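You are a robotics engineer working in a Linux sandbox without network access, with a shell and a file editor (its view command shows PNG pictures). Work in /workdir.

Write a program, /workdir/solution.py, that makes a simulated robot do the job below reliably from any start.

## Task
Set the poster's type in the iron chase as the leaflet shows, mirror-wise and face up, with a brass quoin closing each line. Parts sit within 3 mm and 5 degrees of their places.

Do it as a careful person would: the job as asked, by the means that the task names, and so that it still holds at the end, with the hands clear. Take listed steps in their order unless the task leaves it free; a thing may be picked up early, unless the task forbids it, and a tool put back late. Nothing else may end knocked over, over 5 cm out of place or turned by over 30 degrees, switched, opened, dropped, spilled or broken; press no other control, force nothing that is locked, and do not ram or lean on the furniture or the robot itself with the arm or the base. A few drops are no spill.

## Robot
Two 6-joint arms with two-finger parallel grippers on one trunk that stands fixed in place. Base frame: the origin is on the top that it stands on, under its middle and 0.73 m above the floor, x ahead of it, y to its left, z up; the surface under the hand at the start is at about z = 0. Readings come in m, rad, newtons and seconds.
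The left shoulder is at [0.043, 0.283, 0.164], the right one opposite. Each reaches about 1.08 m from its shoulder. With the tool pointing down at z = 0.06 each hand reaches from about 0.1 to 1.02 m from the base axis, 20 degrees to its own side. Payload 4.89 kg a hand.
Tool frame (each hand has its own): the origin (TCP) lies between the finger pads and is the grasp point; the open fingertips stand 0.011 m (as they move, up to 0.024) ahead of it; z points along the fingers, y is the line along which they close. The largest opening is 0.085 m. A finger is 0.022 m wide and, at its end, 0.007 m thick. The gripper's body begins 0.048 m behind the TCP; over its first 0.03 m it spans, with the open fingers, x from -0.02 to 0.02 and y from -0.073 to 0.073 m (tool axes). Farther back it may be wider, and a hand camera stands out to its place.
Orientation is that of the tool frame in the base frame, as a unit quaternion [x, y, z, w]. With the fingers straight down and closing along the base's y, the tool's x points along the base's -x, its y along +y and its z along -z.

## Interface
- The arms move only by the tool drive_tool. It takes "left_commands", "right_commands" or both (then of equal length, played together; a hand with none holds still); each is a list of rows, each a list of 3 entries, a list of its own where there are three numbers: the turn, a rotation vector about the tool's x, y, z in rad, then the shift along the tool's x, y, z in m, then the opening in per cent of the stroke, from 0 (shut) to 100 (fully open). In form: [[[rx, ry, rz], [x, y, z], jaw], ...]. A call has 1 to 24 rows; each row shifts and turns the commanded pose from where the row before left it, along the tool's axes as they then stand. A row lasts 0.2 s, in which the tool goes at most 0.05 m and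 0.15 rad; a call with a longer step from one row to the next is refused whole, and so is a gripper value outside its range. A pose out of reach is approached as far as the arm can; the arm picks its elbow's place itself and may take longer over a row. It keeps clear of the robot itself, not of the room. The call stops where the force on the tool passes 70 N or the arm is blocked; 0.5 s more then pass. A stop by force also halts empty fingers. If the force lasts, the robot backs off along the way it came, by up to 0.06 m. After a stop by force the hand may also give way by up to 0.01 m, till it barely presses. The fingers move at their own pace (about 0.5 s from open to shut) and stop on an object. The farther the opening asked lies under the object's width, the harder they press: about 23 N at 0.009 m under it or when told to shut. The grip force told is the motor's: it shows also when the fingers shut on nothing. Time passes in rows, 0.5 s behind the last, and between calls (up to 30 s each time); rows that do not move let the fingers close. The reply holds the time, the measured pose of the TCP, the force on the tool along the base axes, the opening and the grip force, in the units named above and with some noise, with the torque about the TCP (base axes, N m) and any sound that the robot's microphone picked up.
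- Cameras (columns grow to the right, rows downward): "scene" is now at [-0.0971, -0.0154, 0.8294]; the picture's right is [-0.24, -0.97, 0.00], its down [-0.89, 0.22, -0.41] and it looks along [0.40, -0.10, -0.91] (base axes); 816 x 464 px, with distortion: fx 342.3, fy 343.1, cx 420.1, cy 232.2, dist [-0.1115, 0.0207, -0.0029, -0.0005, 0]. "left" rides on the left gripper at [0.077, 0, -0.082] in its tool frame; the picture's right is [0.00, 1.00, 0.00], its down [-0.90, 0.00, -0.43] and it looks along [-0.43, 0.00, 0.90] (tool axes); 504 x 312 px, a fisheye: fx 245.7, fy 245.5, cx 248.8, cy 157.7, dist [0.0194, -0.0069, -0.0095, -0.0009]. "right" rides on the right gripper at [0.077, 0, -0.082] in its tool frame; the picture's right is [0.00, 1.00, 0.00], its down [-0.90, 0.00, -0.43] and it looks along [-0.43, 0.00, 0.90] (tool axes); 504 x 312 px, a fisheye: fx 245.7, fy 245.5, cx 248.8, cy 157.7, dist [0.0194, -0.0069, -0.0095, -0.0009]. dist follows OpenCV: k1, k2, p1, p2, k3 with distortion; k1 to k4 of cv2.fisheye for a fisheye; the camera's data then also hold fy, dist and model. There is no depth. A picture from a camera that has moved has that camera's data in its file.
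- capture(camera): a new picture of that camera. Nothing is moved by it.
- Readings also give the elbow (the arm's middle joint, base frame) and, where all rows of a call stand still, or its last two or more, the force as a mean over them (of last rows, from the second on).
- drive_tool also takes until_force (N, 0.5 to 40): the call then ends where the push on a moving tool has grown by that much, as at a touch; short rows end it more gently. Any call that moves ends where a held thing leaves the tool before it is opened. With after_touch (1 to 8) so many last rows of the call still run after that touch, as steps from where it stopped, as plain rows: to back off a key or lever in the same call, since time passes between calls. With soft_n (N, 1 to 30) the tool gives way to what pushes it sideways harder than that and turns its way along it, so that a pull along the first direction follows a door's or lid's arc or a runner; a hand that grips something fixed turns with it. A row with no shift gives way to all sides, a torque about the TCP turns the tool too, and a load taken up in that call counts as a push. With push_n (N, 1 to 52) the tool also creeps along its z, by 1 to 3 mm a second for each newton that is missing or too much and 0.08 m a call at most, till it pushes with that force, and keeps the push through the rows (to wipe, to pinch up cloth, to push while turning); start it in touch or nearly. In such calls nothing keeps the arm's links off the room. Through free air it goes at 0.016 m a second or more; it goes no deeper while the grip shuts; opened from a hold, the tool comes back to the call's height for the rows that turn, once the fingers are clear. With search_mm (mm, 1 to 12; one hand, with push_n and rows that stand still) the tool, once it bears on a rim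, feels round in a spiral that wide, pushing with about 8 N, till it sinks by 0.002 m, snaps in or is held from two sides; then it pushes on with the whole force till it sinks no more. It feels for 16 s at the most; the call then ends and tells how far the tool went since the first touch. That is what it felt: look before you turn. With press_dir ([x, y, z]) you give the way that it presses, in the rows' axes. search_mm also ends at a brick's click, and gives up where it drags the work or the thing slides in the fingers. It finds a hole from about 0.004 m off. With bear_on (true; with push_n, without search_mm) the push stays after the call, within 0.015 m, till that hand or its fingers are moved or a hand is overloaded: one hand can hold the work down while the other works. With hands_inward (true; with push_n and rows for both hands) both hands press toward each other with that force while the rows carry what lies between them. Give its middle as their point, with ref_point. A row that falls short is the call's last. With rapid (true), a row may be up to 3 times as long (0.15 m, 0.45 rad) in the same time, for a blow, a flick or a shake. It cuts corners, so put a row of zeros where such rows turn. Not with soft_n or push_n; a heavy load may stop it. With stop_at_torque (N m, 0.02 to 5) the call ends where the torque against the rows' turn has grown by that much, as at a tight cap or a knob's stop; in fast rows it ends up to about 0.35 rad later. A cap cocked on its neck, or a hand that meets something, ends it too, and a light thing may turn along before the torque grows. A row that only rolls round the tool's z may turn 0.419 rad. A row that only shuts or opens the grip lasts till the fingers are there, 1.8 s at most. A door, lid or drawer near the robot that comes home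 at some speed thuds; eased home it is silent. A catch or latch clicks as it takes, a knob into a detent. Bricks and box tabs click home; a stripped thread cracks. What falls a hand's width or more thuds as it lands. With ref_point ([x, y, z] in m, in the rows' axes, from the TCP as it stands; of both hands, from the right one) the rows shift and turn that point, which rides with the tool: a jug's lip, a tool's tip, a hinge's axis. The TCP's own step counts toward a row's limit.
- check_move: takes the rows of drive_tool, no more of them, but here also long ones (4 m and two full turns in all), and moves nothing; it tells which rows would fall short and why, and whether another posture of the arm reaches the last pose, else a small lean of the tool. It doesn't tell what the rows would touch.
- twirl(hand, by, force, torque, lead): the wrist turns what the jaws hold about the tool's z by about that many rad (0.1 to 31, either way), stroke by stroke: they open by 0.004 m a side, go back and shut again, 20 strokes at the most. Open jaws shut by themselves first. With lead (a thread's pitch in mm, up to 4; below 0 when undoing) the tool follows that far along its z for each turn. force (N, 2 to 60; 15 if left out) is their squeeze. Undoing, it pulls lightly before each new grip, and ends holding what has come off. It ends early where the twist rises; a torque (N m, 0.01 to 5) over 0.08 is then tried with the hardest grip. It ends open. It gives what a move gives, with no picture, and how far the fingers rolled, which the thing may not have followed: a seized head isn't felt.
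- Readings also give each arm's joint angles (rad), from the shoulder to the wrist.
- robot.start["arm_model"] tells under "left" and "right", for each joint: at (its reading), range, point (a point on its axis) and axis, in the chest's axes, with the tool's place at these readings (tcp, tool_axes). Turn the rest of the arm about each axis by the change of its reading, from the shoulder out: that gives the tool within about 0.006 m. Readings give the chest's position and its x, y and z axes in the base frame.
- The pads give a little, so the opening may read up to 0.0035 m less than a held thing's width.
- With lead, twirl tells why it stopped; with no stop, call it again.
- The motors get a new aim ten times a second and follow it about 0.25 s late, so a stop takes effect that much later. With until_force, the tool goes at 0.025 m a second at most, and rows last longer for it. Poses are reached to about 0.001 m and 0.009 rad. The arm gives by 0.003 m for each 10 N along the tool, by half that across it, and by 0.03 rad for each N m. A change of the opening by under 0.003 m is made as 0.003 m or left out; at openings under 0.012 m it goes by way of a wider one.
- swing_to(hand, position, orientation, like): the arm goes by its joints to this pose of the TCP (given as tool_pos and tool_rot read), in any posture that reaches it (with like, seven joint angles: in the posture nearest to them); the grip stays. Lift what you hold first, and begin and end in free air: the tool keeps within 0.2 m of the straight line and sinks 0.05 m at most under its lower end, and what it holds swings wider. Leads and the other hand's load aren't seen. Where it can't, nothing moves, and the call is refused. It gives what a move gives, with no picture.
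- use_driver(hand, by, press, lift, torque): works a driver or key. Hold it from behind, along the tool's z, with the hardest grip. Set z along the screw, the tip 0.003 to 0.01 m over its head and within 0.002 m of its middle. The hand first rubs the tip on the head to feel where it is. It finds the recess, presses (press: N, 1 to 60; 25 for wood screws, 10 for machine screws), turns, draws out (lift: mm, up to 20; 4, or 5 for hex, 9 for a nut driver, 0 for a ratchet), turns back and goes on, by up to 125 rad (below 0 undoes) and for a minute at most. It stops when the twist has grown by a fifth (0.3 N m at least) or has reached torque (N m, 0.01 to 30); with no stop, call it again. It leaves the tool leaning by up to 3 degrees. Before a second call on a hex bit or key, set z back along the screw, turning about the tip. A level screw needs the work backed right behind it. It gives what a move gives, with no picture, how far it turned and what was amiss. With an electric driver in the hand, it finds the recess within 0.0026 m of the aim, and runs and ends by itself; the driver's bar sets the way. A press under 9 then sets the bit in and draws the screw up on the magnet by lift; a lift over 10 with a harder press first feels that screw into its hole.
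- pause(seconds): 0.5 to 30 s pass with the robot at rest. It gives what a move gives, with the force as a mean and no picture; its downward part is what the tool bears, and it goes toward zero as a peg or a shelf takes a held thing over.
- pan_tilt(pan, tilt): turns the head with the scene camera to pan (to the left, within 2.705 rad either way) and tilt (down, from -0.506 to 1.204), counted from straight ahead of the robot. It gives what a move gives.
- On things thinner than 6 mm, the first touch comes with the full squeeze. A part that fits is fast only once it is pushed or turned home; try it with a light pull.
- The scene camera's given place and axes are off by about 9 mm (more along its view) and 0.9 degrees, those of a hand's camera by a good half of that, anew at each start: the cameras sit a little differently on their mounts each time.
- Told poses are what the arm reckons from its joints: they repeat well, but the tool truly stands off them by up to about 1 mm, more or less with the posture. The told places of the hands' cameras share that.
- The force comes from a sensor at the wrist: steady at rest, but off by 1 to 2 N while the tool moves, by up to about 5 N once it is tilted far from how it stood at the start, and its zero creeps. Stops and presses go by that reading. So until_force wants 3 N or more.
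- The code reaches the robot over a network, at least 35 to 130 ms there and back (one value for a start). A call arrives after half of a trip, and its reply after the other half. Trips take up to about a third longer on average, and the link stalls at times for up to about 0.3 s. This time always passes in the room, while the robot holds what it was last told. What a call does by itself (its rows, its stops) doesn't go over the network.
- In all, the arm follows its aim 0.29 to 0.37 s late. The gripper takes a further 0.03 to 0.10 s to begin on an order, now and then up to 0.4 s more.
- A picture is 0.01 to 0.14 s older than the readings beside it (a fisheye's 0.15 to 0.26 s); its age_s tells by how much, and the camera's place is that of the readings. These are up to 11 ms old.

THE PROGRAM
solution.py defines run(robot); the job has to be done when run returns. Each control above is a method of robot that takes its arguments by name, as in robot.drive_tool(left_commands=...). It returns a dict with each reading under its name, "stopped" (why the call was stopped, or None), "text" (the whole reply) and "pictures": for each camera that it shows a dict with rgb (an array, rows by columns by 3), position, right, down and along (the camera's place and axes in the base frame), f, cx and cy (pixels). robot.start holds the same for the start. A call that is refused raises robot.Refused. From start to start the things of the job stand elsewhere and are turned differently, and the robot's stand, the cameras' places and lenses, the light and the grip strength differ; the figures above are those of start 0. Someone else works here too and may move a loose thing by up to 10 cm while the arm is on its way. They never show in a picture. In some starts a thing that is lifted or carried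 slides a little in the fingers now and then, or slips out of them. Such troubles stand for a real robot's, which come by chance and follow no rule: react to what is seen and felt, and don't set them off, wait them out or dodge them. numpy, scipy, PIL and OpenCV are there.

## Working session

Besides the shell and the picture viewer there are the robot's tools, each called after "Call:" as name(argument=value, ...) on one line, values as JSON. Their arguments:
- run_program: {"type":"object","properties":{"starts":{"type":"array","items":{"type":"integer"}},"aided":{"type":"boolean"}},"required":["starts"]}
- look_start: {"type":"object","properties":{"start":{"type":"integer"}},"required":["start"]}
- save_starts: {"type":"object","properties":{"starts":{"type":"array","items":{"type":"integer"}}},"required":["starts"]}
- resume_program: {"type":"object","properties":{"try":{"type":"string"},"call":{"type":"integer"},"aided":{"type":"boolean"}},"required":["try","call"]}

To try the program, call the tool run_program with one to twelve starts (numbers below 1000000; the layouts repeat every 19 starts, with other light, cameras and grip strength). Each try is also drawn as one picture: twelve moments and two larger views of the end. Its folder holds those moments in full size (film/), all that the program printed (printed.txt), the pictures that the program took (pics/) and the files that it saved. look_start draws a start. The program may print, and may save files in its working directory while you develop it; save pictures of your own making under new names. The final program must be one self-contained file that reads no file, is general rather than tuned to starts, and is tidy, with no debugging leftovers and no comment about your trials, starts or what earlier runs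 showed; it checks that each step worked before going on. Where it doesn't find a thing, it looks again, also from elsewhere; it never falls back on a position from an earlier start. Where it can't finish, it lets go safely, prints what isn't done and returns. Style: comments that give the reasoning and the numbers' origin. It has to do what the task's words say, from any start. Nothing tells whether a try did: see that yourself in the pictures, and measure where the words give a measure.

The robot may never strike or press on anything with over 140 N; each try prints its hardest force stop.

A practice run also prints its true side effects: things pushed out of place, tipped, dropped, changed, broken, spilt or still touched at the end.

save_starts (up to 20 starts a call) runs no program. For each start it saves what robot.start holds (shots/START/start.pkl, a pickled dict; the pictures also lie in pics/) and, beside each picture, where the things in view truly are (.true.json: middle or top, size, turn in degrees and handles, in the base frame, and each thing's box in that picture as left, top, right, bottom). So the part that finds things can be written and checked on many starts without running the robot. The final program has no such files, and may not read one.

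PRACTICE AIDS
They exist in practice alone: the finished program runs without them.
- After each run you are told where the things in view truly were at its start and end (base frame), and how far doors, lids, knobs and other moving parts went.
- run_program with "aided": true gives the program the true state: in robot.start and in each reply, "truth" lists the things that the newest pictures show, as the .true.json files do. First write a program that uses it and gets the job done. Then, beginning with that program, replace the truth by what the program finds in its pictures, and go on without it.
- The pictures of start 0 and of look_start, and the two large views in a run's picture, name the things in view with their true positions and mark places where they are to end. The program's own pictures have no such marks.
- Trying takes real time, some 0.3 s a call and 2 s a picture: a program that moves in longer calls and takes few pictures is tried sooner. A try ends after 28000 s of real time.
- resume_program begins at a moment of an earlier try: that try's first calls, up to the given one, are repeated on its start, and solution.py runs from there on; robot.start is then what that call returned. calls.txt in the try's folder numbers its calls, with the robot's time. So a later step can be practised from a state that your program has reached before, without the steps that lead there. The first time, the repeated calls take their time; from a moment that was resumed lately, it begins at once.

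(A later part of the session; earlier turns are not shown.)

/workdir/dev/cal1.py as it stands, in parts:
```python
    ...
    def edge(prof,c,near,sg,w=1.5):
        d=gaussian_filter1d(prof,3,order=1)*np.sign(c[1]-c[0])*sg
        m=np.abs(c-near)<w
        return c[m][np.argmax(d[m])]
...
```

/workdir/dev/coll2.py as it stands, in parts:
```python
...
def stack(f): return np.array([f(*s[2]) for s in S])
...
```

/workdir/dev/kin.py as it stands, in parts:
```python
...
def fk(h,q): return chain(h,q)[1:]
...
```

View /workdir/v/o19.png

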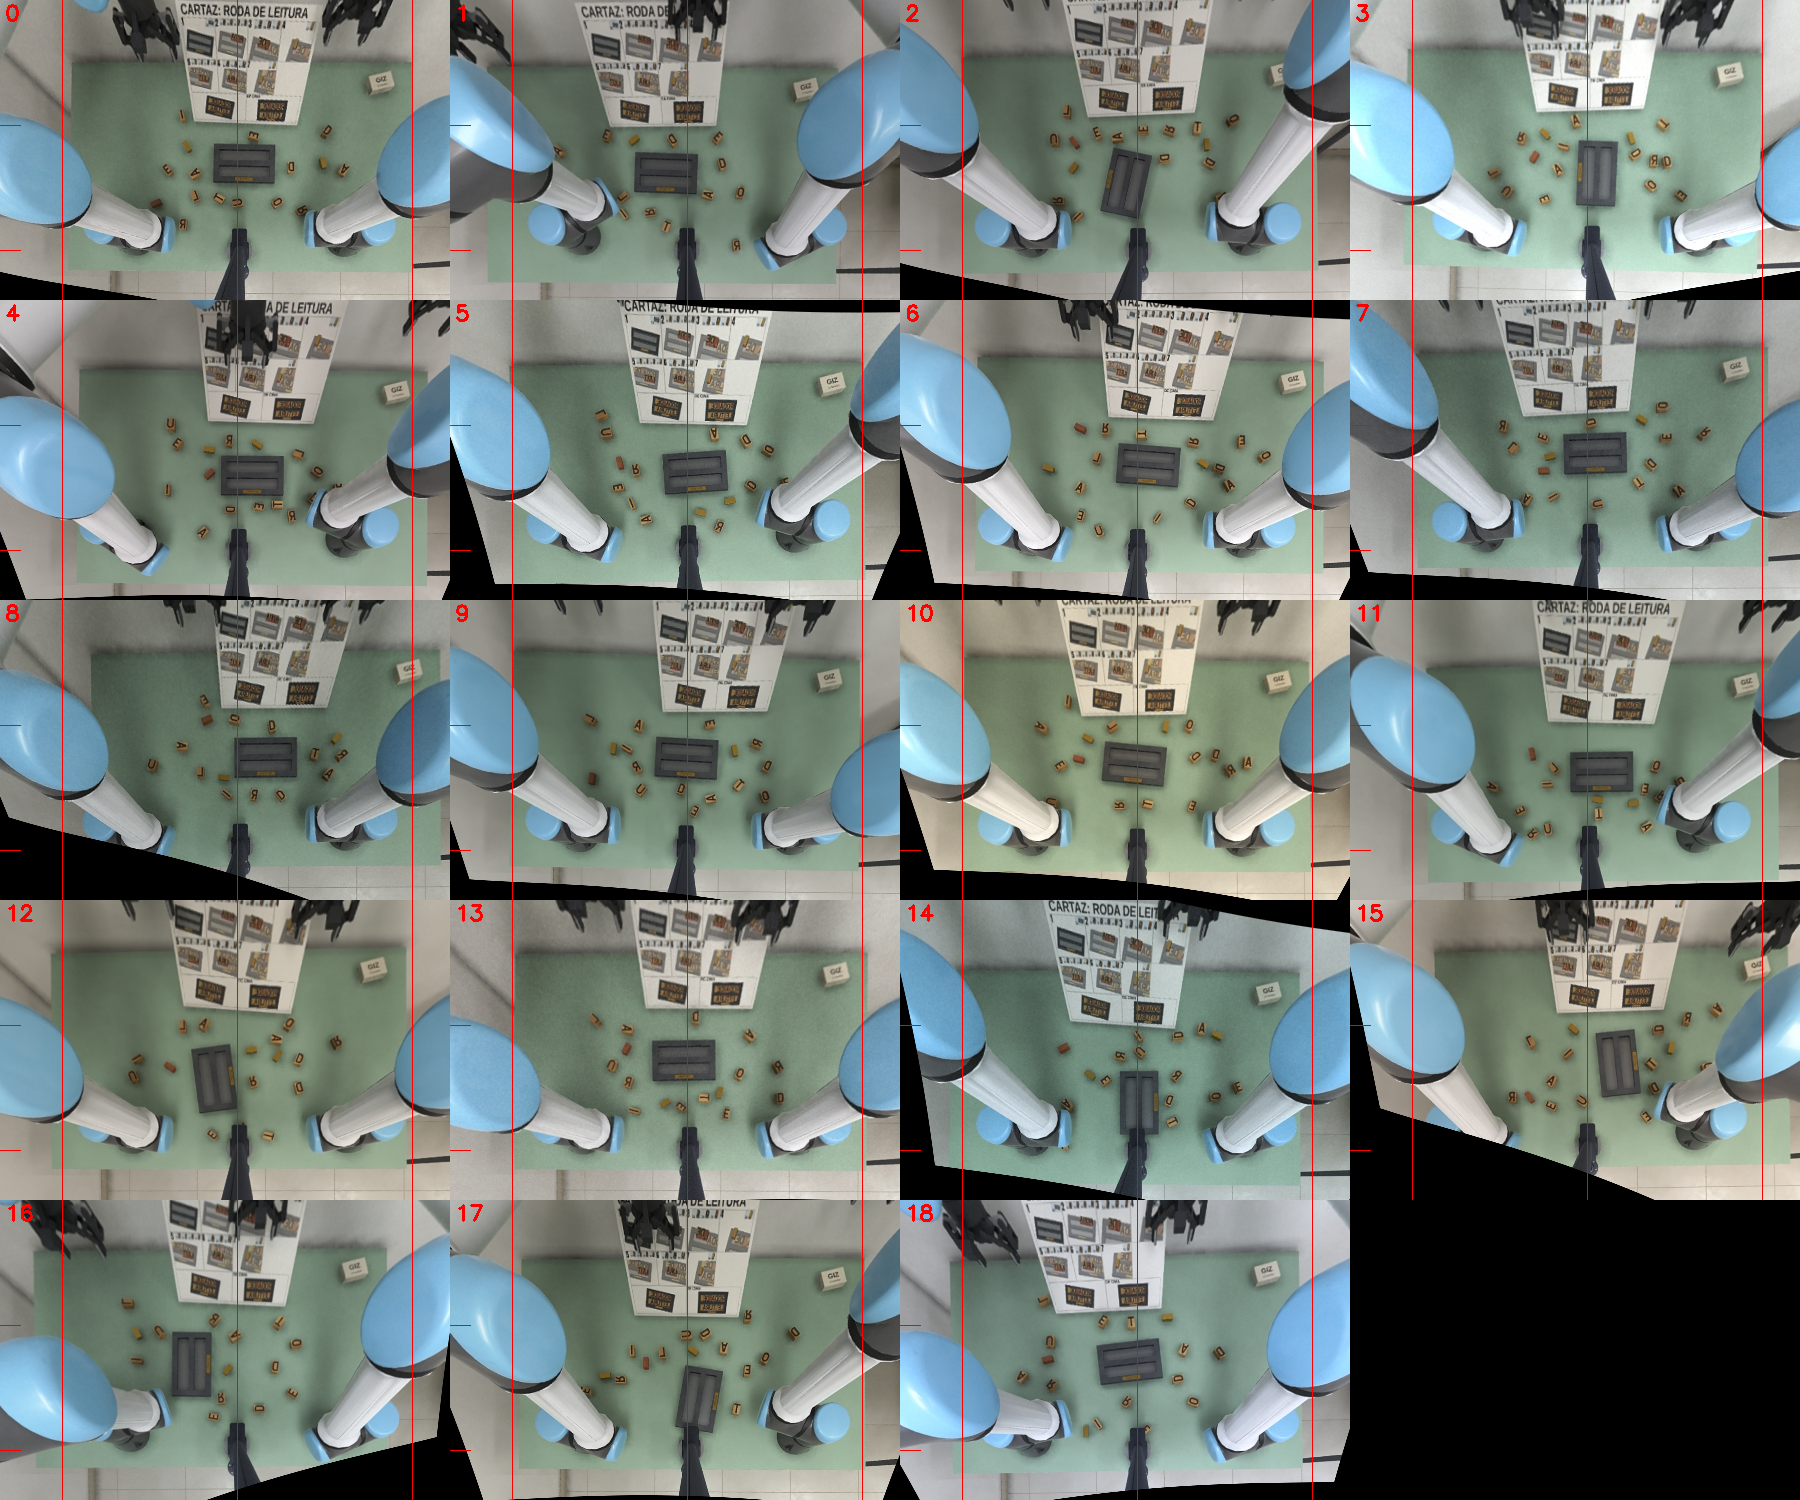

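```bash
cd /workdir; cat > src/10_head.py <<'E'
"""Sets RODA DE / LEITURA in the iron chase, mirror-wise and face up, with a quoin closing each line.

Lengths are in metres and angles in radians unless a name or comment says otherwise. A pose is a 4x4 matrix.
"""
from dataclasses import dataclass

import cv2
import numpy as np
from scipy.ndimage import gaussian_filter1d
from scipy.optimize import least_squares, minimize
from scipy.spatial.transform import Rotation

MM = 0.001
UP = np.array([0.0, 0.0, 1.0])
HANDS = ("left", "right")


class Trouble(Exception):
    """A step did not work; the message says what was seen or felt."""


# ---------------------------------------------------------------------------------------------------------------
# Poses and shapes
# ---------------------------------------------------------------------------------------------------------------

def shift(x=0.0, y=0.0, z=0.0):
    pose = np.eye(4)
    pose[:3, 3] = x, y, z
    return pose


def turn(x=0.0, y=0.0, z=0.0):
    pose = np.eye(4)
    pose[:3, :3] = Rotation.from_rotvec([x, y, z]).as_matrix()
    return pose


def flat(x, y, yaw, z=0.0):
    return shift(x, y, z) @ turn(z=yaw)


def yaw_of(pose):
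    return np.arctan2(pose[1, 0], pose[0, 0])


def wrap(angle, period=2 * np.pi):
    return (angle + period / 2) % period - period / 2


def outer(pose, points):
    """Points given in the pose's frame, in the base frame."""
    return np.asarray(points) @ pose[:3, :3].T + pose[:3, 3]


def inner(pose, points):
    """Points given in the base frame, in the pose's frame."""
    return (np.asarray(points) - pose[:3, 3]) @ pose[:3, :3]


def step_between(a, b):
    """Rotation vector and shift that lead from pose a to pose b, in a's axes."""
    step = np.linalg.inv(a) @ b
    return Rotation.from_matrix(step[:3, :3]).as_rotvec(), step[:3, 3]


def box_distance(points, half):
    """Signed distance from a box round the origin (two or three dimensions)."""
    over = np.abs(points[..., :len(half)]) - half
    return np.linalg.norm(np.maximum(over, 0), axis=-1) + np.minimum(over.max(axis=-1), 0)


def segment_distance(points, a, b):
    along = np.clip(((points - a) * (b - a)).sum(-1) / ((b - a) ** 2).sum(-1), 0, 1)
    return np.linalg.norm(points - a - along[..., None] * (b - a), axis=-1)


DOWN = turn(y=np.pi)  # fingers straight down, closing along y


# ---------------------------------------------------------------------------------------------------------------
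# The job's things. Sizes were measured in close pictures. A thing's frame stands in the middle of its underside.
# ---------------------------------------------------------------------------------------------------------------

# The leaflet's steps, in their order. In the chase's frame the FRENTE plate lies toward -y; the first line is the
# channel far from it, and each line runs from +x to -x because type reads mirror-wise.
LINES = (("R", "O", "D", "A", "space", "D", "E", "quoin"), ("L", "E", "I", "T", "U", "R", "A", "quoin"))
LINE_Y = (32.5 * MM, -32.5 * MM)
CHASE_HALF = np.array([122.8, 75.8]) * MM
CHANNEL_HALF = np.array([101.0, 21.5]) * MM  # a full line leaves 1 mm of play along it, and 1 mm across
RAIL_Z, BED_Z = 18 * MM, 8 * MM
PLATE_MIDDLE, PLATE_HALF = np.array([0.0, -65.5]) * MM, np.array([35.2, 6.7]) * MM

# A part's y is its letter's "up"; all are equally long that way.
PART_LENGTH = 42 * MM
WIDTH = {kind: mm * MM for kind, mm in dict(R=27, O=28, D=26.5, A=29, E=24, L=25, I=18, T=28, U=30,
                                            space=20, quoin=20).items()}
BODY_Z, FACE_Z = 20 * MM, 23 * MM  # top of the body, and of the inked relief on it
SAME_BOTH_WAYS = ("O", "I", "space", "quoin")

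# The leaflet's easel leans away from the robot; its frame stands in the middle of its front edge.
LEAFLET_HALF_WIDTH, LEAFLET_HEIGHT, LEAFLET_SLOPE = 0.21, 0.26, np.radians(63)
E
cat > src/20_arm.py <<'E'


# ---------------------------------------------------------------------------------------------------------------
# The arms' geometry. Link lengths and joint ranges are those of robot.start["arm_model"]; the left arm mirrors
# the right one. A posture is (base turn, wrist's reach, wrist's height, wrist's pitch, wrist's swing, roll):
# along a straight line between two postures a tool that points down stays so, keeps its height and meets no
# joint's end.
# ---------------------------------------------------------------------------------------------------------------

MIRROR = {"left": np.array([1.0, -1.0, 1.0]), "right": np.ones(3)}
ARM_FOOT = np.array([0.06, -0.42, 0.0])
SHOULDER_Z, SHOULDER_SIDE, ELBOW_SIDE, WRIST_SIDE = 0.164, 0.138, -0.131, 0.127
UPPER_ARM, FOREARM, WRIST_LINK, TOOL_LENGTH = 0.425, 0.392, 0.1, 0.242
JOINT_LOW = np.array([-2.967, -1.658, 0.035, -1.152, 0.3, -3.054]) + 0.03  # the swing is kept off its singular zero
JOINT_HIGH = np.array([2.967, 1.955, 2.862, 4.765, 2.84, 3.054]) - 0.03
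POSTURE_SCALE = np.array([0.5, 1.0, 1.0, 0.3, 0.3, 0.1])  # roughly the metres that the hand moves per unit

# Balls (x, y, z, radius; tool frame) that cover the real hand, its camera and the fingers open round a part ...
HAND_BALLS = np.array([(0, y * 0.032, 0.008, 0.013) for y in (-1, 1)] + [(0, y * 0.042, -0.015, 0.016) for y in (-1, 1)]
                      + [(0, y * 0.048, -0.04, 0.023) for y in (-1, 1)] + [(0, y * 0.04, -0.066, 0.026) for y in (-1, 1)]
                      + [(-0.036, y * 0.014, -0.102, 0.024) for y in (-1, 1)]
                      + [(0.052, 0, -0.1, 0.02), (0.082, 0, -0.099, 0.021)]
                      + [(0, 0, z, 0.041) for z in (-0.105, -0.14, -0.175, -0.21)])
# ... and the wider ones that the robot's own guard keeps clear of its body, as check_move shows them.
GUARD_BALLS = np.array([(0, y * 0.046, 0.004, 0.015) for y in (-1, 1)] + [(0, y * 0.053, -0.054, 0.031) for y in (-1, 1)]
                       + [(0.084, 0, -0.099, 0.02), (-0.026, 0, -0.087, 0.04)]
                       + [(0, 0, z, 0.053) for z in (-0.089, -0.125, -0.16)] + [(0, 0, -0.2, 0.045)])
# The head's post as capsules (from, to, radius), and the bracket on it, which the guard does not know.
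POST = ((np.array([0, 0, 0.0]), np.array([0, 0, 0.04]), 0.05), (np.array([-0.005, 0, 0.1]), np.array([-0.1, 0, 0.75]), 0.018),
        (np.array([-0.1, 0, 0.8]), np.array([-0.1, 0, 0.86]), 0.08))
BRACKET_MIDDLE, BRACKET_HALF = np.array([-0.0165, 0, 0.0955]), np.array([0.0885, 0.028, 0.0075])
ROOM_HALF_WIDTH = 0.74  # the table's ends, with a wall close beyond one of them
WALL_BEHIND_LEAFLET = 0.21


def posture_of(hand, pose):
    """The posture (elbow up) that puts the tool at this pose, or None."""
    tool_x, tool_z = pose[:3, 0] * MIRROR[hand], pose[:3, 2] * MIRROR[hand]
    wrist = pose[:3, 3] * MIRROR[hand] - TOOL_LENGTH * tool_z - ARM_FOOT
    sideways = (SHOULDER_SIDE + ELBOW_SIDE + WRIST_SIDE) / np.hypot(*wrist[:2])
    if sideways > 0.95:
        return None
    base = wrap(np.arctan2(wrist[1], wrist[0]) - np.arcsin(sideways))
    ahead, side = np.array([np.cos(base), np.sin(base), 0]), np.array([-np.sin(base), np.cos(base), 0])
    pitch = np.arctan2(-tool_z @ ahead, -tool_z[2])
    link = np.cos(pitch) * ahead - np.sin(pitch) * UP
    wrist = wrist - WRIST_LINK * link
    return np.array([base, wrist @ ahead, wrist[2] - SHOULDER_Z, pitch, np.arccos(np.clip(tool_z @ side, -1, 1)),
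                     np.arctan2(-tool_x @ np.cross(tool_z, link), -tool_x @ link)])


class Skeleton:
    """Where an arm's links are at each of some postures (rows)."""

    def __init__(self, hand, postures):
        base, reach, height, pitch, swing, roll = np.atleast_2d(postures).T[:, :, None]
        elbow = np.arccos(np.clip((reach ** 2 + height ** 2 - UPPER_ARM ** 2 - FOREARM ** 2)
                                  / (2 * UPPER_ARM * FOREARM), -1, 1))
        lift = np.arctan2(reach, height) - np.arctan2(FOREARM * np.sin(elbow), UPPER_ARM + FOREARM * np.cos(elbow))
        joints = np.hstack([base, lift, elbow, lift + elbow - pitch, swing, roll])
        self.in_range = ((joints > JOINT_LOW) & (joints < JOINT_HIGH)).all(axis=1)

        ahead = np.hstack([np.cos(base), np.sin(base), 0 * base])
        side = np.cross(UP, ahead)
        link = np.cos(pitch) * ahead - np.sin(pitch) * UP
        tool_z = np.cos(swing) * side - np.sin(swing) * (np.sin(pitch) * ahead + np.cos(pitch) * UP)
        tool_x = -np.cos(roll) * link - np.sin(roll) * np.cross(tool_z, link)
        foot = ARM_FOOT + 0 * ahead
        ahead, side, link, tool_z, tool_x, foot = (v * MIRROR[hand] for v in (ahead, side, link, tool_z, tool_x, foot))
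        shoulder = foot + SHOULDER_SIDE * side + SHOULDER_Z * UP
        elbow_outside = shoulder + UPPER_ARM * (np.sin(lift) * ahead + np.cos(lift) * UP)
        elbow_inside = elbow_outside + ELBOW_SIDE * side
        wrist1 = shoulder + reach * ahead + height * UP + ELBOW_SIDE * side
        wrist2 = wrist1 + WRIST_SIDE * side
        wrist3 = wrist2 + WRIST_LINK * link
        self.tool = np.tile(np.eye(4), (len(base), 1, 1))
        self.tool[:, :3] = np.stack([tool_x, np.cross(tool_z, tool_x), tool_z, wrist3 + TOOL_LENGTH * tool_z], axis=-1)
        # Capsules as wide as the guard takes them.
        self.trunk = [(foot + 0.02 * UP, foot + 0.183 * UP, 0.094), (shoulder - 0.1 * side, shoulder + 0.013 * side, 0.077),
                      (shoulder, elbow_outside, 0.07)]
        self.limb = [(elbow_inside, elbow_outside, 0.07), (elbow_inside, wrist1, 0.05)]
        self.wrist = [(wrist1 - 0.013 * side, wrist2, 0.046), (wrist2, wrist3, 0.046)]

    def balls(self, capsules, in_tool=np.zeros((0, 4)), count=4):
        """Centres (posture, ball, xyz) and radii of balls strung along capsules and of others fixed to the tool."""
        centres = [np.linspace(a, b, count, axis=1) for a, b, _ in capsules]
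        centres.append(in_tool[:, :3] @ self.tool[:, :3, :3].transpose(0, 2, 1) + self.tool[:, None, :3, 3])
        return np.concatenate(centres, axis=1), np.r_[np.repeat([r for _, _, r in capsules], count), in_tool[:, 3]]


def capsule_gap(balls, capsules):
    centres, radii = balls
    return np.min([(segment_distance(centres, a[..., None, :], b[..., None, :]) - r - radii).min(axis=1)
                   for a, b, r in capsules], axis=0)


class Room:
    """Everything that one arm has to keep clear of, but for the low things on the table."""

    def __init__(self, hand, other_posture, leaflet):
        self.hand, self.leaflet = hand, leaflet
        other = Skeleton(HANDS[hand == "left"], other_posture)
        tool = other.tool[0]
        self.other_arm = other.trunk + other.limb + other.wrist + [
            (outer(tool, (0, 0, -TOOL_LENGTH)), outer(tool, (0, 0, -0.02)), 0.1)]

    def gap(self, postures, floor):
        """The narrowest gap at each posture; the whole hand also has to stay above the floor height."""
        arm = Skeleton(self.hand, postures)
        guarded, limbs = arm.balls(arm.wrist, GUARD_BALLS), arm.balls(arm.trunk[2:] + arm.limb, count=9)
        gaps = [np.where(arm.in_range, 1.0, -1.0), capsule_gap(guarded, arm.trunk + list(POST)),
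                capsule_gap(guarded, self.other_arm), capsule_gap(limbs, self.other_arm + list(POST))]
        for centres, radii in (arm.balls(arm.wrist, HAND_BALLS), limbs):
            back, across, z = np.moveaxis(inner(self.leaflet, centres), -1, 0)
            easel = np.max([z * np.cos(LEAFLET_SLOPE) - back * np.sin(LEAFLET_SLOPE), z - LEAFLET_HEIGHT,
                            np.abs(across) - LEAFLET_HALF_WIDTH], axis=0)
            nearest = np.min([easel, WALL_BEHIND_LEAFLET - back, ROOM_HALF_WIDTH - np.abs(centres[..., 1]), z - floor,
                              box_distance(centres - BRACKET_MIDDLE, BRACKET_HALF)], axis=0)
            gaps.append((nearest - radii).min(axis=1))
        return np.min(gaps, axis=0)

    def pose_gap(self, *poses):
        """The narrowest gap at these poses of the tool, which may be down at the table."""
        postures = [posture_of(self.hand, pose) for pose in poses]
        return -1.0 if any(p is None for p in postures) else self.gap(np.array(postures), -0.02).min()

    def route(self, start, goal, floor, margin, rng):
        """Closely spaced postures from start to goal (two random trees grown toward each other), or None."""
        ends = np.array([start, goal])
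        end_gaps = self.gap(ends, floor)

        def between(a, b):
            return np.linspace(a, b, 2 + int(np.linalg.norm((b - a) * POSTURE_SCALE) / 0.012))

        def free(a, b):
            # An end in a tight spot cannot have the whole margin, so the demand grows with the distance from it.
            way = between(a, b)
            from_ends = np.linalg.norm((way[:, None] - ends) * POSTURE_SCALE, axis=2)
            demand = np.minimum(margin, (end_gaps - 2 * MM + 0.08 * from_ends).min(axis=1))
            return bool((self.gap(way, floor) >= demand).all())

        corners = [start, goal] if free(start, goal) else None
        trees = [[[start]], [[goal]]]  # each node is kept as its whole way from the root
        for attempt in range(600):
            if corners:
                break
            spread = np.array([0.8, 0.2, 0.15, 0.4, 0.4, 1.2]) * min(1.0, 0.2 + attempt / 100)
            node = start + rng.random() ** (1 + attempt % 2) * (goal - start) + rng.uniform(-1, 1, 6) * spread
            if self.gap(node, floor)[0] < min(margin, end_gaps.min()):
                continue
            joined = []
            for tree in trees:
                way = min(tree, key=lambda w: np.linalg.norm((w[-1] - node) * POSTURE_SCALE))
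                if free(way[-1], node):
                    tree.append(way + [node])
                    joined.append(tree[-1])
            if len(joined) == 2:
                corners = joined[0] + joined[1][-2::-1]
        if not corners:
            return None
        way = np.vstack([between(a, b) for a, b in zip(corners, corners[1:])])
        for _ in range(25 * (len(corners) > 2)):  # pull the way taut
            i, j = sorted(rng.integers(len(way), size=2))
            if j > i + 2 and free(way[i], way[j]):
                way = np.vstack([way[:i], between(way[i], way[j]), way[j + 1:]])
        return way
E
cat > dev/feas.py <<'E'
import sys,json,glob,time; sys.path.insert(0,'dev')
exec(open('src/10_head.py').read()+open('src/20_arm.py').read())
LEAF={0:(.505,-.01),1:(.5,.1),2:(.545,-.02),3:(.56,.01),4:(.51,-.08),5:(.505,-.02),6:(.52,-.08),7:(.545,.05),8:(.57,-.15),9:(.555,-.11),10:(.54,-.0),11:(.515,-.04),12:(.555,-.01),13:(.565,-.05),14:(.5,.07),15:(.55,-.08),16:(.585,.02),17:(.535,-.1),18:(.555,.1)}
def kind(n): return 'space' if 'space' in n else 'quoin' if 'quoin' in n else n.split()[1].upper()
def things(s):
    out={}
    for f in glob.glob(f'shots/{s}/pics/*.true.json'):
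        for t in json.load(open(f))['things']: out[(t['name'],tuple(t['centre']))]=t
    return list(out.values())
if __name__=='__main__':
  park={h:posture_of(h,shift(0.36,0.56*(1 if h=='left' else -1),0.3)@DOWN) for h in HANDS}
  print(park)
  for s in range(19):
    T=things(s); ch=[t for t in T if 'chase' in t['name']][0]; C=flat(*ch['centre'][:2],np.radians(ch['yaw']))
    P=[(kind(t['name']),flat(*t['centre'][:2],np.radians(t['yaw']))) for t in T if t is not ch and ('block' in t['name'] or 'quoin' in t['name'])]
    rooms={h:Room(h,park[HANDS[h=='left']],flat(*LEAF[s],0)) for h in HANDS}
    hard=[]; mind=9
    for line,y in zip(LINES,LINE_Y):
        x=0.101
        for k in line:
            x-=WIDTH[k]; tgt=C@shift(x+WIDTH[k]/2,y,BED_Z)
            for kk,pose in P:
                if kk!=k: continue
                ok=[]
                for h in HANDS:
                    for f in (0,np.pi):
                      for f2 in ((0,np.pi) if k in SAME_BOTH_WAYS else (0,)):
                        G=shift(z=0.0335)@turn(z=f)@DOWN
                        a=rooms[h].pose_gap(pose@G,shift(z=.045)@pose@G); b=rooms[h].pose_gap(tgt@turn(z=f2)@G,shift(z=.035)@tgt@turn(z=f2)@G)
                        ok.append((min(a,b),round(a*1e3),round(b*1e3)))
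                if max(ok)[0]<0.005: hard.append((k,np.round(pose[:2,3],2).tolist(),[o[1:] for o in ok]))
    gaps=[]
    for k,pose in P:
        pts=outer(pose,[(x,sg*y,0) for x in(-.011,0,.011) for y in (.027,.039) for sg in(-1,1)])
        g=min([box_distance(inner(p2,pts),np.array([WIDTH[k2]/2,.021])).min() for k2,p2 in P if p2 is not pose]+[box_distance(inner(C,pts),CHASE_HALF).min()])
        gaps.append(round(g*1e3))
    print(s,len(P),sorted(gaps)[:6])
    for hh in hard: print('    ',hh)
E
python3 dev/feas.py
```

```text
{'left': array([-8.53345486e-01,  2.02727600e-01,  3.78000000e-01, -8.05163705e-17,
        1.57079633e+00, -8.53345486e-01]), 'right': array([-8.53345486e-01,  2.02727600e-01,  3.78000000e-01, -8.05163705e-17,
        1.57079633e+00, -8.53345486e-01])}
0 15 [12, 15, 15, 29, 36, 50]
     ('R', [0.17, -0.25], [(-62, 40), (-62, 40), (-1000, 40), (-1000, 40)])
     ('R', [0.11, 0.23], [(-1000, 40), (-1000, 40), (-75, 40), (-75, 40)])
     ('space', [0.2, 0.34], [(-1000, 40), (-1000, 40), (-1000, 40), (-1000, 40), (-114, 40), (-114, 40), (-102, 40), (-102, 40)])
     ('I', [0.55, 0.24], [(-17, 40), (-17, 40), (-21, 40), (-21, 40), (-17, 40), (-17, 40), (-21, 40), (-21, 40)])
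     ('R', [0.17, -0.25], [(-62, 40), (-62, 40), (-1000, 40), (-1000, 40)])
     ('R', [0.11, 0.23], [(-1000, 40), (-1000, 40), (-75, 40), (-75, 40)])
1 15 [3, 6, 6, 8, 12, 14]
     ('R', [0.02, -0.2], [(-12, 40), (-1000, 40), (-15, 40), (-15, 40)])
     ('space', [0.24, 0.41], [(-1000, 40), (-1000, 40), (-1000, 40), (-1000, 40), (-39, 40), (-39, 40), (-39, 40), (-39, 40)])
     ('quoin', [0.23, 0.35], [(-1000, 40), (-1000, 40), (-1000, 40), (-1000, 40), (-65, 40), (-65, 40), (-65, 40), (-65, 40)])
     ('L', [0.21, 0.25], [(-15, 40), (-15, 40), (-66, 40), (-66, 40)])
     ('I', [0.15, 0.25], [(-1000, 40), (-1000, 40), (-1000, 40), (-1000, 40), (-76, 40), (-76, 40), (-76, 40), (-76, 40)])
     ('U', [0.29, 0.52], [(5, 40), (5, 40), (-1000, 40), (-1000, 40)])
     ('R', [0.02, -0.2], [(-12, 40), (-1000, 40), (-15, 40), (-15, 40)])
     ('quoin', [0.23, 0.35], [(-1000, 40), (-1000, 40), (-1000, 40), (-1000, 40), (-65, 29), (-65, 40), (-65, 40), (-65, 29)])
2 15 [8, 20, 30, 36, 39, 40]
     ('R', [0.2, 0.31], [(-1000, 40), (-1000, 31), (-104, 40), (-98, 31)])
     ('A', [0.21, -0.32], [(-95, 40), (-100, 40), (-1000, 40), (-1000, 40)])
     ('I', [0.14, 0.24], [(-1000, 40), (-1000, 40), (-1000, 40), (-1000, 40), (-71, 40), (-71, 40), (-71, 40), (-71, 40)])
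     ('R', [0.2, 0.31], [(-1000, 40), (-1000, 40), (-104, 40), (-98, 40)])
     ('A', [0.21, -0.32], [(-95, 40), (-100, 40), (-1000, 40), (-1000, 40)])
3 15 [19, 20, 24, 25, 25, 37]
     ('E', [0.22, -0.34], [(-80, 41), (-92, 41), (-1000, 41), (-1000, 41)])
     ('L', [0.29, 0.39], [(-1000, 41), (-9, 41), (-7, 41), (-43, 41)])
     ('E', [0.22, -0.34], [(-80, 41), (-92, 41), (-1000, 41), (-1000, 41)])
     ('U', [0.22, 0.33], [(-1000, 41), (-1000, 41), (-81, 41), (-84, 41)])
4 15 [10, 10, 11, 13, 19, 20]
     ('R', [0.15, -0.21], [(-44, 40), (-59, 40), (-12, 40), (-12, 40)])
     ('D', [0.22, -0.29], [(-77, 40), (-89, 40), (-1000, 40), (-1000, 40)])
     ('A', [0.25, -0.39], [(-34, 40), (-34, 40), (-1000, 40), (-1000, 40)])
     ('D', [0.22, -0.29], [(-77, 40), (-89, 40), (-1000, 40), (-1000, 40)])
     ('I', [0.24, 0.28], [(-13, 40), (-13, 40), (-13, 40), (-13, 40), (-57, 40), (-57, 40), (-57, 40), (-57, 40)])
     ('R', [0.15, -0.21], [(-44, 40), (-59, 40), (-12, 40), (-12, 40)])
     ('A', [0.25, -0.39], [(-34, 40), (-34, 40), (-1000, 40), (-1000, 40)])
5 15 [21, 26, 30, 31, 33, 35]
     ('E', [0.25, -0.38], [(-1000, 40), (-39, 40), (-1000, 40), (-1000, 40)])
     ('E', [0.24, 0.27], [(-8, 40), (-8, 40), (-45, 40), (-46, 40)])
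     ('E', [0.25, -0.38], [(-1000, 40), (-39, 40), (-1000, 40), (-1000, 40)])
     ('E', [0.24, 0.27], [(-8, 40), (-8, 40), (-45, 40), (-46, 40)])
     ('I', [0.18, 0.22], [(-9, 40), (-9, 40), (-9, 40), (-9, 40), (-40, 40), (-40, 40), (-64, 40), (-64, 40)])
     ('T', [0.16, -0.33], [(-125, 40), (-125, 40), (-1000, 40), (-1000, 40)])
6 15 [14, 20, 22, 27, 42, 43]
     ('R', [0.49, 0.13], [(-4, 40), (-4, 40), (-4, 40), (-4, 40)])
     ('A', [0.27, -0.36], [(-30, 40), (-1000, 40), (-21, 40), (-21, 40)])
     ('E', [0.14, 0.22], [(-1000, 40), (-1000, 40), (-1000, 40), (-61, 40)])
     ('E', [0.14, 0.22], [(-1000, 40), (-1000, 40), (-1000, 40), (-61, 40)])
     ('R', [0.49, 0.13], [(-4, 40), (-4, 40), (-4, 40), (-4, 40)])
     ('A', [0.27, -0.36], [(-30, 40), (-1000, 40), (-21, 40), (-21, 40)])
7 15 [14, 22, 24, 33, 35, 42]
     ('A', [0.22, -0.35], [(-77, 40), (-85, 40), (-1000, 40), (-1000, 40)])
     ('A', [0.19, 0.25], [(-25, 40), (-25, 40), (-61, 40), (-1000, 40)])
     ('A', [0.22, -0.35], [(-77, 40), (-85, 40), (-1000, 40), (-1000, 40)])
     ('A', [0.19, 0.25], [(-25, 40), (-25, 40), (-61, 40), (-1000, 40)])
8 15 [4, 5, 18, 24, 28, 30]
     ('A', [0.29, -0.35], [(-30, 40), (-30, 40), (-7, 40), (-7, 40)])
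     ('E', [0.18, -0.43], [(-73, 40), (-73, 40), (-1000, 40), (-1000, 40)])
     ('E', [0.18, -0.43], [(-73, 40), (-73, 40), (-1000, 40), (-1000, 40)])
     ('A', [0.29, -0.35], [(-30, 40), (-30, 40), (-7, 40), (-7, 40)])
9 15 [4, 8, 17, 20, 22, 26]
     ('O', [0.22, -0.31], [(-1000, 40), (-1000, 40), (-87, 40), (-87, 40), (-1000, 40), (-1000, 40), (-1000, 40), (-1000, 40)])
     ('space', [0.28, 0.37], [(-21, 40), (-21, 40), (-21, 40), (-21, 40), (-24, 40), (-24, 40), (-24, 40), (-24, 40)])
10 15 [16, 20, 25, 29, 29, 31]
     ('O', [0.5, -0.2], [(1, 40), (1, 40), (1, 40), (1, 40), (1, 40), (1, 40), (1, 40), (1, 40)])
     ('E', [0.18, -0.22], [(-37, 40), (-63, 40), (-6, 40), (-6, 40)])
     ('E', [0.18, -0.22], [(-37, 40), (-63, 40), (-6, 40), (-6, 40)])
     ('U', [0.2, 0.34], [(-1000, 40), (-1000, 40), (-101, 40), (-101, 40)])
11 15 [5, 10, 17, 26, 27, 31]
     ('R', [0.21, -0.28], [(-83, 40), (-91, 40), (-1000, 40), (-1000, 40)])
     ('R', [0.06, 0.22], [(-1000, 40), (-1000, 40), (-54, 40), (-54, 40)])
     ('D', [0.26, -0.36], [(-1000, 40), (-37, 40), (-1000, 40), (-1000, 40)])
     ('D', [0.24, -0.44], [(-34, 40), (-34, 40), (-1000, 40), (-1000, 40)])
     ('A', [0.09, -0.22], [(-68, 40), (-68, 40), (-1000, 40), (-1000, 40)])
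     ('A', [0.25, 0.38], [(-1000, 40), (-1000, 40), (-46, 40), (-46, 40)])
     ('D', [0.26, -0.36], [(-1000, 40), (-37, 40), (-1000, 40), (-1000, 40)])
     ('D', [0.24, -0.44], [(-34, 40), (-34, 40), (-1000, 40), (-1000, 40)])
     ('E', [0.15, 0.27], [(-1000, 40), (-1000, 40), (-88, 40), (-88, 40)])
     ('E', [0.15, 0.27], [(-1000, 40), (-1000, 40), (-88, 40), (-88, 40)])
     ('T', [0.14, -0.04], [(3, 40), (3, 40), (3, 40), (3, 40)])
     ('R', [0.21, -0.28], [(-83, 40), (-91, 40), (-1000, 40), (-1000, 40)])
     ('R', [0.06, 0.22], [(-1000, 40), (-1000, 40), (-54, 40), (-54, 40)])
     ('A', [0.09, -0.22], [(-68, 40), (-68, 40), (-1000, 40), (-1000, 40)])
     ('A', [0.25, 0.38], [(-1000, 40), (-1000, 40), (-46, 40), (-46, 40)])
12 15 [13, 15, 22, 31, 37, 40]
     ('E', [0.08, -0.0], [(-20, 40), (-20, 40), (-20, 40), (-20, 40)])
     ('E', [0.06, 0.1], [(1, 40), (1, 40), (-3, 40), (-3, 40)])
     ('E', [0.08, -0.0], [(-20, 40), (-20, 40), (-20, 40), (-20, 40)])
     ('E', [0.06, 0.1], [(1, 40), (1, 40), (-3, 40), (-3, 40)])
     ('U', [0.28, 0.41], [(-18, 40), (-18, 40), (-8, 40), (-8, 40)])
13 15 [4, 15, 18, 24, 40, 43]
     ('D', [0.21, -0.35], [(-86, 40), (-86, 40), (-1000, 40), (-1000, 40)])
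     ('D', [0.21, -0.35], [(-86, 40), (-86, 40), (-1000, 40), (-1000, 40)])
     ('I', [0.16, 0.22], [(-16, 40), (-16, 40), (-16, 40), (-16, 40), (-46, 40), (-46, 40), (-46, 40), (-46, 40)])
14 15 [7, 9, 14, 17, 17, 19]
     ('O', [0.22, -0.3], [(-78, 40), (-78, 40), (-91, 40), (-91, 40), (-1000, 40), (-1000, 40), (-1000, 40), (-1000, 40)])
     ('A', [0.19, 0.28], [(-1000, 39), (-1000, 40), (-91, 39), (-84, 40)])
     ('E', [0.26, -0.39], [(-1000, 16), (-44, 21), (-1000, 16), (-1000, 21)])
     ('L', [0.03, 0.29], [(-1000, 40), (-1000, 40), (-33, 40), (-39, 40)])
     ('E', [0.26, -0.39], [(-1000, 40), (-44, 40), (-1000, 40), (-1000, 40)])
     ('A', [0.19, 0.28], [(-1000, 18), (-1000, 23), (-91, 18), (-84, 23)])
15 15 [18, 22, 29, 31, 37, 39]
     ('R', [0.2, 0.29], [(-1000, 41), (-1000, 41), (-92, 41), (-92, 41)])
     ('D', [0.23, -0.26], [(-59, 41), (-1000, 41), (-12, 41), (-12, 41)])
     ('space', [0.2, 0.23], [(-6, 41), (-6, 41), (-6, 41), (-6, 41), (-45, 41), (-45, 41), (-66, 41), (-66, 41)])
     ('D', [0.23, -0.26], [(-59, 41), (-1000, 41), (-12, 41), (-12, 41)])
     ('E', [0.12, -0.23], [(-74, 41), (-74, 41), (-1000, 41), (-1000, 41)])
     ('E', [0.12, -0.23], [(-74, 41), (-74, 41), (-1000, 41), (-1000, 41)])
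     ('R', [0.2, 0.29], [(-1000, 41), (-1000, 41), (-92, 41), (-92, 41)])
16 15 [14, 19, 24, 45, 51, 53]
     ('A', [0.18, 0.34], [(-1000, 40), (-1000, 40), (-116, 38), (-116, 40)])
     ('space', [0.21, 0.48], [(-1000, 40), (-1000, 40), (-1000, 40), (-1000, 40), (-1000, 26), (-1000, 38), (-1000, 38), (-1000, 26)])
     ('E', [0.21, -0.22], [(-42, 40), (-42, 40), (4, 1), (4, 1)])
     ('E', [0.21, -0.22], [(-42, 40), (-42, 40), (4, 40), (4, 40)])
     ('A', [0.18, 0.34], [(-1000, 40), (-1000, 40), (-116, 40), (-116, 40)])
17 15 [1, 1, 11, 15, 17, 32]
     ('R', [0.54, -0.22], [(-32, 40), (-32, 40), (-32, 40), (-32, 40)])
     ('E', [0.24, 0.42], [(-1000, 16), (-1000, 28), (-41, 16), (-41, 28)])
     ('quoin', [0.3, 0.34], [(4, 17), (4, 17), (4, 17), (4, 17), (-18, 17), (-18, 17), (-53, 17), (-53, 17)])
     ('E', [0.24, 0.42], [(-1000, 40), (-1000, 40), (-41, 40), (-41, 40)])
     ('R', [0.54, -0.22], [(-32, 21), (-32, 40), (-32, 21), (-32, 40)])
     ('quoin', [0.3, 0.34], [(4, 15), (4, 17), (4, 17), (4, 15), (-18, 15), (-18, 17), (-53, 17), (-53, 15)])
18 15 [14, 18, 19, 28, 29, 35]
     ('R', [0.27, 0.34], [(-18, 40), (-18, 40), (-34, 40), (-39, 40)])
     ('O', [0.19, -0.22], [(-48, 40), (-48, 40), (-48, 40), (-48, 40), (-5, 40), (-5, 40), (-5, 40), (-5, 40)])
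     ('A', [0.3, 0.46], [(1, 40), (1, 40), (-27, 40), (-27, 40)])
     ('E', [0.08, -0.03], [(-30, 40), (-30, 40), (-30, 40), (-30, 40)])
     ('quoin', [0.08, 0.2], [(-23, 40), (-23, 40), (-23, 40), (-23, 40), (-49, 40), (-49, 40), (-49, 40), (-49, 40)])
     ('L', [0.6, 0.36], [(-14, 40), (-14, 40), (-1000, 40), (-1000, 40)])
     ('E', [0.08, -0.03], [(-30, 40), (-30, 40), (-30, 40), (-30, 40)])
     ('R', [0.27, 0.34], [(-18, 40), (-18, 40), (-34, 40), (-39, 40)])
     ('A', [0.3, 0.46], [(1, 40), (1, 40), (-27, 40), (-27, 40)])
     ('quoin', [0.08, 0.2], [(-23, 40), (-23, 40), (-23, 40), (-23, 40), (-49, 40), (-49, 40), (-49, 40), (-49, 40)])
```

```bash
cd /workdir; cat dev/coll2.py; cat > dev/val.py <<'E'
import sys,pickle,re,collections; sys.path.insert(0,'dev')
exec(open('src/10_head.py').read()+open('src/20_arm.py').read())
import kin
out,qr=pickle.load(open('runs/007_start5/chk.pkl','rb')); qr=np.delete(qr,2)
def P(p,R):
    T=np.eye(4);T[:3,:3]=R;T[:3,3]=p;return T
room=Room('left',posture_of('right',P(*kin.fk('right',qr))),flat(3,0,0))
BRACKET_MIDDLE[2]=9; ROOM_HALF_WIDTH=9
good=[];bad=[]
for k,poses,t in out:
    if k==0: continue
    m=re.search(r'\(row (\d+): ([^;]*); short by',t)
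    if m and (int(m.group(1))<10 or ('body' not in m.group(2) and 'other' not in m.group(2))): continue
    T=P(*poses[int(m.group(1))-1 if m else -1])
    u=posture_of('left',T)
    if u is None: continue
    assert np.allclose(Skeleton('left',u).tool[0],T,atol=1e-6)
    g=room.gap(u,-1)[0]
    (bad if m else good).append(round(g*1e3))
print(len(good),sorted(good)[:150]); print(len(bad),sorted(bad)[-60:])
E
python3 dev/val.py
```

```text
import sys; sys.path.insert(0,'dev')
import io,contextlib
with contextlib.redirect_stdout(io.StringIO()):
    from coll import *
from scipy.optimize import least_squares
S=[]
for k,poses,d in D:
    if d and d[0]<10: continue
    if d:
        p,R=poses[d[0]-1]; p0=poses[d[0]-2][0]; p=p+(p0-p)/np.linalg.norm(p0-p)*min(d[2],0.005)*0.8
    else: p,R=poses[-1]
    q=ik('left',p,R)
    if q is not None: S.append((k,bool(d),chain('left',q)))
def stack(f): return np.array([f(*s[2]) for s in S])
C={n:stack(lambda c,p,R:c[n]) for n in S[0][2][0]}; p=stack(lambda c,p,R:p); R=stack(lambda c,p,R:R)
hit=np.array([s[1] for s in S]); K=np.array([s[0] for s in S])
co=chain('right',qr)[0]
def psd(P,a,b):
    a=np.broadcast_to(a,(len(P),3))[:,None];b=np.broadcast_to(b,(len(P),3))[:,None]
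    t=np.clip(((P-a)*(b-a)).sum(-1)/((b-a)**2).sum(-1),0,1)
    return np.linalg.norm(P-a-t[...,None]*(b-a),axis=-1)
names='fy fz fr ky kz kr cx cz cr bx bz br gr gz wr w1a shr shs upr osh oss oup px pz pr ppr basr'.split()
x0=np.array([.05,0,.016,.058,-.05,.016,.082,-.085,.016,-.03,-.09,.025,.04,-.09,.04,-.02,.08,.02,.07,.07,.02,.06,.05,.095,.035,.03,.07])
def clear(x,full=False):
    g=dict(zip(names,x)); T=lambda *v:p+R@np.array(v)
    sp=[(T(0,s*g['fy'],g['fz']),g['fr'],'f') for s in(1,-1)]+[(T(0,s*g['ky'],g['kz']),g['kr'],'k') for s in(1,-1)]+[(T(g['cx'],0,g['cz']),g['cr'],'cam'),(T(g['bx'],0,g['bz']),g['br'],'box')]
    sp+=[(T(0,0,z),g['gr'],'g') for z in np.linspace(g['gz'],-0.16,4)]+[(T(0,0,z),g['wr'],'w3') for z in np.linspace(-0.18,-0.262,4)]
    sp+=[(C['W2']+t*C['d'],g['wr'],'w2') for t in (0,.03,.06,.09)]+[(C['W1']+t*C['s'],g['wr'],'w1') for t in np.linspace(g['w1a'],.12,6)]
    P=np.stack([s[0] for s in sp],1); r=np.array([s[1] for s in sp])
    obs=[(C['S']-.1*C['s'],C['S']+g['shs']*C['s'],g['shr'],'sh'),(C['S'],C['E2'],g['upr'],'up'),(C['B']+[0,0,.02],C['B']+[0,0,.183],g['basr'],'base'),
         (co['S']-.1*co['s'],co['S']+g['oss']*co['s'],g['osh'],'osh'),(co['S'],co['E2'],g['oup'],'oup'),
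         (np.array([-.1,0,g['pz']]),np.array([g['px'],0,g['pz']]),g['pr'],'brk'),(np.array([-.01,0,.1]),np.array([-.1,0,.7]),g['ppr'],'pole'),(np.array([0,0,0.]),np.array([0,0,.02]),.05,'foot')]
    d=np.stack([psd(P,a,b)-r-rr for a,b,rr,_ in obs],1)
    if full:
        i=d.reshape(len(d),-1).argmin(1); return d.min((1,2)),[(obs[j//len(sp)][3],sp[j%len(sp)][2]) for j in i]
    return d.min((1,2))
def f(x):
    c=clear(x); return np.r_[np.where(hit,c,np.minimum(c,0)),(x-x0)*0.25]
x=least_squares(f,x0,loss='soft_l1',f_scale=0.003).x
print({n:round(float(v),3) for n,v in zip(names,x)})
c,w=clear(x,True)
r=collections.defaultdict(list)
for a,b,h in zip(c,w,hit):
    if h: r[b].append(a*1e3)
for k in sorted(r): print(k,len(r[k]),np.round(np.percentile(r[k],[0,10,50,90,100])))
print(np.round(np.sort(c[~hit])[:20]*1e3))
176 [-1000, -1000, -16, -14, -14, -13, -11, -10, -9, -9, -9, -9, -8, -8, -8, -8, -7, -6, -6, -4, -4, -3, -3, -3, -3, -2, -2, -2, -1, -1, -1, -1, 0, 0, 0, 1, 1, 1, 1, 2, 2, 2, 2, 3, 3, 3, 3, 3, 4, 4, 4, 4, 5, 5, 5, 5, 6, 6, 6, 6, 6, 7, 7, 7, 8, 8, 8, 8, 8, 9, 9, 10, 10, 10, 10, 10, 10, 11, 12, 12, 12, 13, 13, 13, 14, 14, 14, 14, 14, 15, 15, 16, 16, 16, 16, 17, 17, 17, 18, 18, 18, 18, 18, 18, 18, 18, 18, 20, 20, 20, 21, 21, 22, 22, 23, 23, 23, 23, 26, 26, 26, 26, 27, 27, 27, 28, 28, 29, 30, 30, 31, 31, 32, 33, 33, 33, 35, 35, 36, 36, 37, 38, 39, 39, 39, 40, 40, 40, 41, 41]
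299 [-2, -2, -2, -2, -2, -2, -2, -2, -2, -2, -2, -2, -2, -1, -1, -1, -1, -1, -1, -1, -1, -1, -1, -1, 0, 0, 0, 0, 0, 0, 0, 0, 0, 1, 1, 1, 1, 1, 1, 1, 1, 1, 1, 1, 2, 2, 2, 2, 2, 2, 3, 3, 4, 4, 4, 4, 5, 5, 6, 6]
```

```bash
cd /workdir; cat > dev/feas2.py <<'E'
import sys; sys.path.insert(0,'dev')
exec(open('dev/feas.py').read().split("if __name__")[0])
PARKS=[np.array([b,0.27,0.40,0,np.pi/2,0]) for b in(-0.3,-0.75,0.3,0.9,1.5)]
for u in PARKS: print(np.round(Skeleton('left',u).tool[0][:3,3],2), Room('left',PARKS[0],flat(.5,0,0)).gap(u,0))
import collections
cnt=collections.Counter()
for s in range(19):
    T=things(s); ch=[t for t in T if 'chase' in t['name']][0]; C=flat(*ch['centre'][:2],np.radians(ch['yaw']))
    P=[(kind(t['name']),flat(*t['centre'][:2],np.radians(t['yaw']))) for t in T if t is not ch and ('block' in t['name'] or 'quoin' in t['name'])]
    rooms={(h,i):Room(h,u,flat(*LEAF[s],0)) for h in HANDS for i,u in enumerate(PARKS)}
    for k,pose in P:
        res=[]
        for pitch in (0,.25,.5,.75,.95):
            best=(-9,)
            for (h,i),room in rooms.items():
                for f in (0,np.pi,np.pi/2,-np.pi/2):
                    for sg in ((1,-1) if pitch else (1,)):
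                        G=shift(z=0.006+0.011*np.sin(pitch))@turn(z=f)@turn(y=sg*pitch)@DOWN@shift(z=-0.022)
                        a=room.pose_gap(pose@G,pose@G@shift(z=-0.05))
                        best=max(best,(round(min(a,0.03)*1e3),-i,h,round(f,1),sg*pitch))
            res.append(best)
            if best[0]>=12: break
        cnt[len(res)]+=1
        if len(res)>2 or res[-1][1]: print(s,k,np.round(pose[:2,3],2),[r[0] for r in res],res[-1])
print(cnt)
E
time python3 dev/feas2.py
```

```text
[0.45 0.4  0.32] [0.094]
[0.42 0.57 0.32] [0.0855674]
[0.37 0.18 0.32] [0.094]
[0.19 0.05 0.32] [0.094]
[-0.05  0.04  0.32] [-0.04185793]
0 R [ 0.17 -0.25] [21] (21, -4, 'left', 3.1, 0)
0 A [ 0.33 -0.41] [27] (27, -1, 'left', 3.1, 0)
0 space [0.2  0.34] [-9, 3, 30] (30, 0, 'left', 1.6, 0.5)
0 I [0.55 0.24] [-9, 10, 21] (21, 0, 'left', 3.1, -0.5)
0 R [0.11 0.23] [14] (14, -4, 'right', 3.1, 0)
1 O [ 0.23 -0.21] [27] (27, -4, 'left', 3.1, 0)
1 L [0.21 0.25] [20] (20, -4, 'right', 3.1, 0)
1 I [0.15 0.25] [20] (20, -4, 'right', 0, 0)
2 A [ 0.21 -0.32] [-9, 9, 30] (30, 0, 'right', 3.1, -0.5)
2 I [0.14 0.24] [27] (27, -4, 'right', 3.1, 0)
2 R [0.2  0.31] [-8, 14] (14, -4, 'right', 1.6, 0.25)
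3 O [ 0.26 -0.22] [27] (27, -4, 'left', 3.1, 0)
3 E [0.19 0.19] [27] (27, -2, 'right', 3.1, 0)
3 U [0.22 0.33] [-9, 10, 30] (30, 0, 'right', 1.6, -0.5)
4 R [ 0.15 -0.21] [27] (27, -4, 'left', 3.1, 0)
5 D [ 0.25 -0.25] [25] (25, -4, 'left', 3.1, 0)
5 E [0.24 0.27] [14] (14, -4, 'right', 3.1, 0)
5 I [0.18 0.22] [27] (27, -4, 'right', 3.1, 0)
5 T [ 0.16 -0.33] [-9, -9, 9, 19] (19, 0, 'right', 3.1, -0.75)
6 D [ 0.2  -0.21] [27] (27, -4, 'left', 3.1, 0)
6 E [0.14 0.22] [27] (27, -4, 'right', 3.1, 0)
6 A [0.26 0.23] [27] (27, -4, 'right', 3.1, 0)
7 A [ 0.22 -0.35] [-6, 8, 30] (30, 0, 'right', 1.6, 0.5)
7 A [0.19 0.25] [19] (19, -4, 'right', 1.6, 0)
8 E [ 0.18 -0.43] [-9, -9, -5, -2, 1] (1, 0, 'right', 3.1, -0.95)
10 R [ 0.33 -0.37] [27] (27, -1, 'left', 1.6, 0)
10 E [ 0.18 -0.22] [27] (27, -4, 'left', 3.1, 0)
10 U [0.2  0.34] [-9, 0, 30] (30, 0, 'left', 0, -0.5)
11 A [ 0.09 -0.22] [-5, 27] (27, -4, 'left', 3.1, 0.25)
11 E [ 0.24 -0.22] [27] (27, -4, 'left', 3.1, 0)
11 E [0.15 0.27] [9, 29] (29, -4, 'right', -1.6, -0.25)
11 R [0.06 0.22] [-9, 13] (13, -4, 'right', 3.1, -0.25)
12 D [ 0.24 -0.23] [27] (27, -4, 'left', 3.1, 0)
12 E [ 0.08 -0.  ] [-9, -4, 16] (16, 0, 'right', 3.1, 0.5)
13 D [ 0.21 -0.35] [-9, 11, 30] (30, 0, 'right', 1.6, -0.5)
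13 I [0.16 0.22] [27] (27, -4, 'right', 3.1, 0)
13 R [0.27 0.24] [27] (27, -4, 'right', 3.1, 0)
14 L [0.03 0.29] [-9, -9, 13] (13, 0, 'left', 0, -0.5)
14 A [0.19 0.28] [6, 27] (27, -4, 'right', 0, -0.25)
15 D [ 0.23 -0.26] [17] (17, -4, 'left', 1.6, 0)
15 space [0.2  0.23] [27] (27, -4, 'right', 3.1, 0)
15 E [ 0.12 -0.23] [17] (17, -4, 'left', 3.1, 0)
15 R [0.2  0.29] [-1, 19] (19, -4, 'right', 3.1, -0.25)
16 space [0.21 0.48] [-9, -3, 30] (30, 0, 'left', 0, -0.5)
16 E [ 0.21 -0.22] [27] (27, -4, 'left', 3.1, 0)
16 A [0.18 0.34] [-9, -9, 19] (19, 0, 'left', 0, -0.5)
17 R [ 0.54 -0.22] [-7, -3, 0, 3, 4] (4, 0, 'right', 1.6, 0.95)
17 T [ 0.16 -0.18] [27] (27, -2, 'left', 3.1, 0)
18 O [ 0.19 -0.22] [27] (27, -4, 'left', 3.1, 0)
18 E [ 0.08 -0.03] [-9, 10, 24] (24, 0, 'right', 1.6, -0.5)
18 A [0.3  0.46] [23] (23, -1, 'right', 3.1, 0)
Counter({1: 250, 2: 20, 3: 12, 5: 2, 4: 1})
real	0m17.850s
user	0m17.707s
sys	0m0.055s
```

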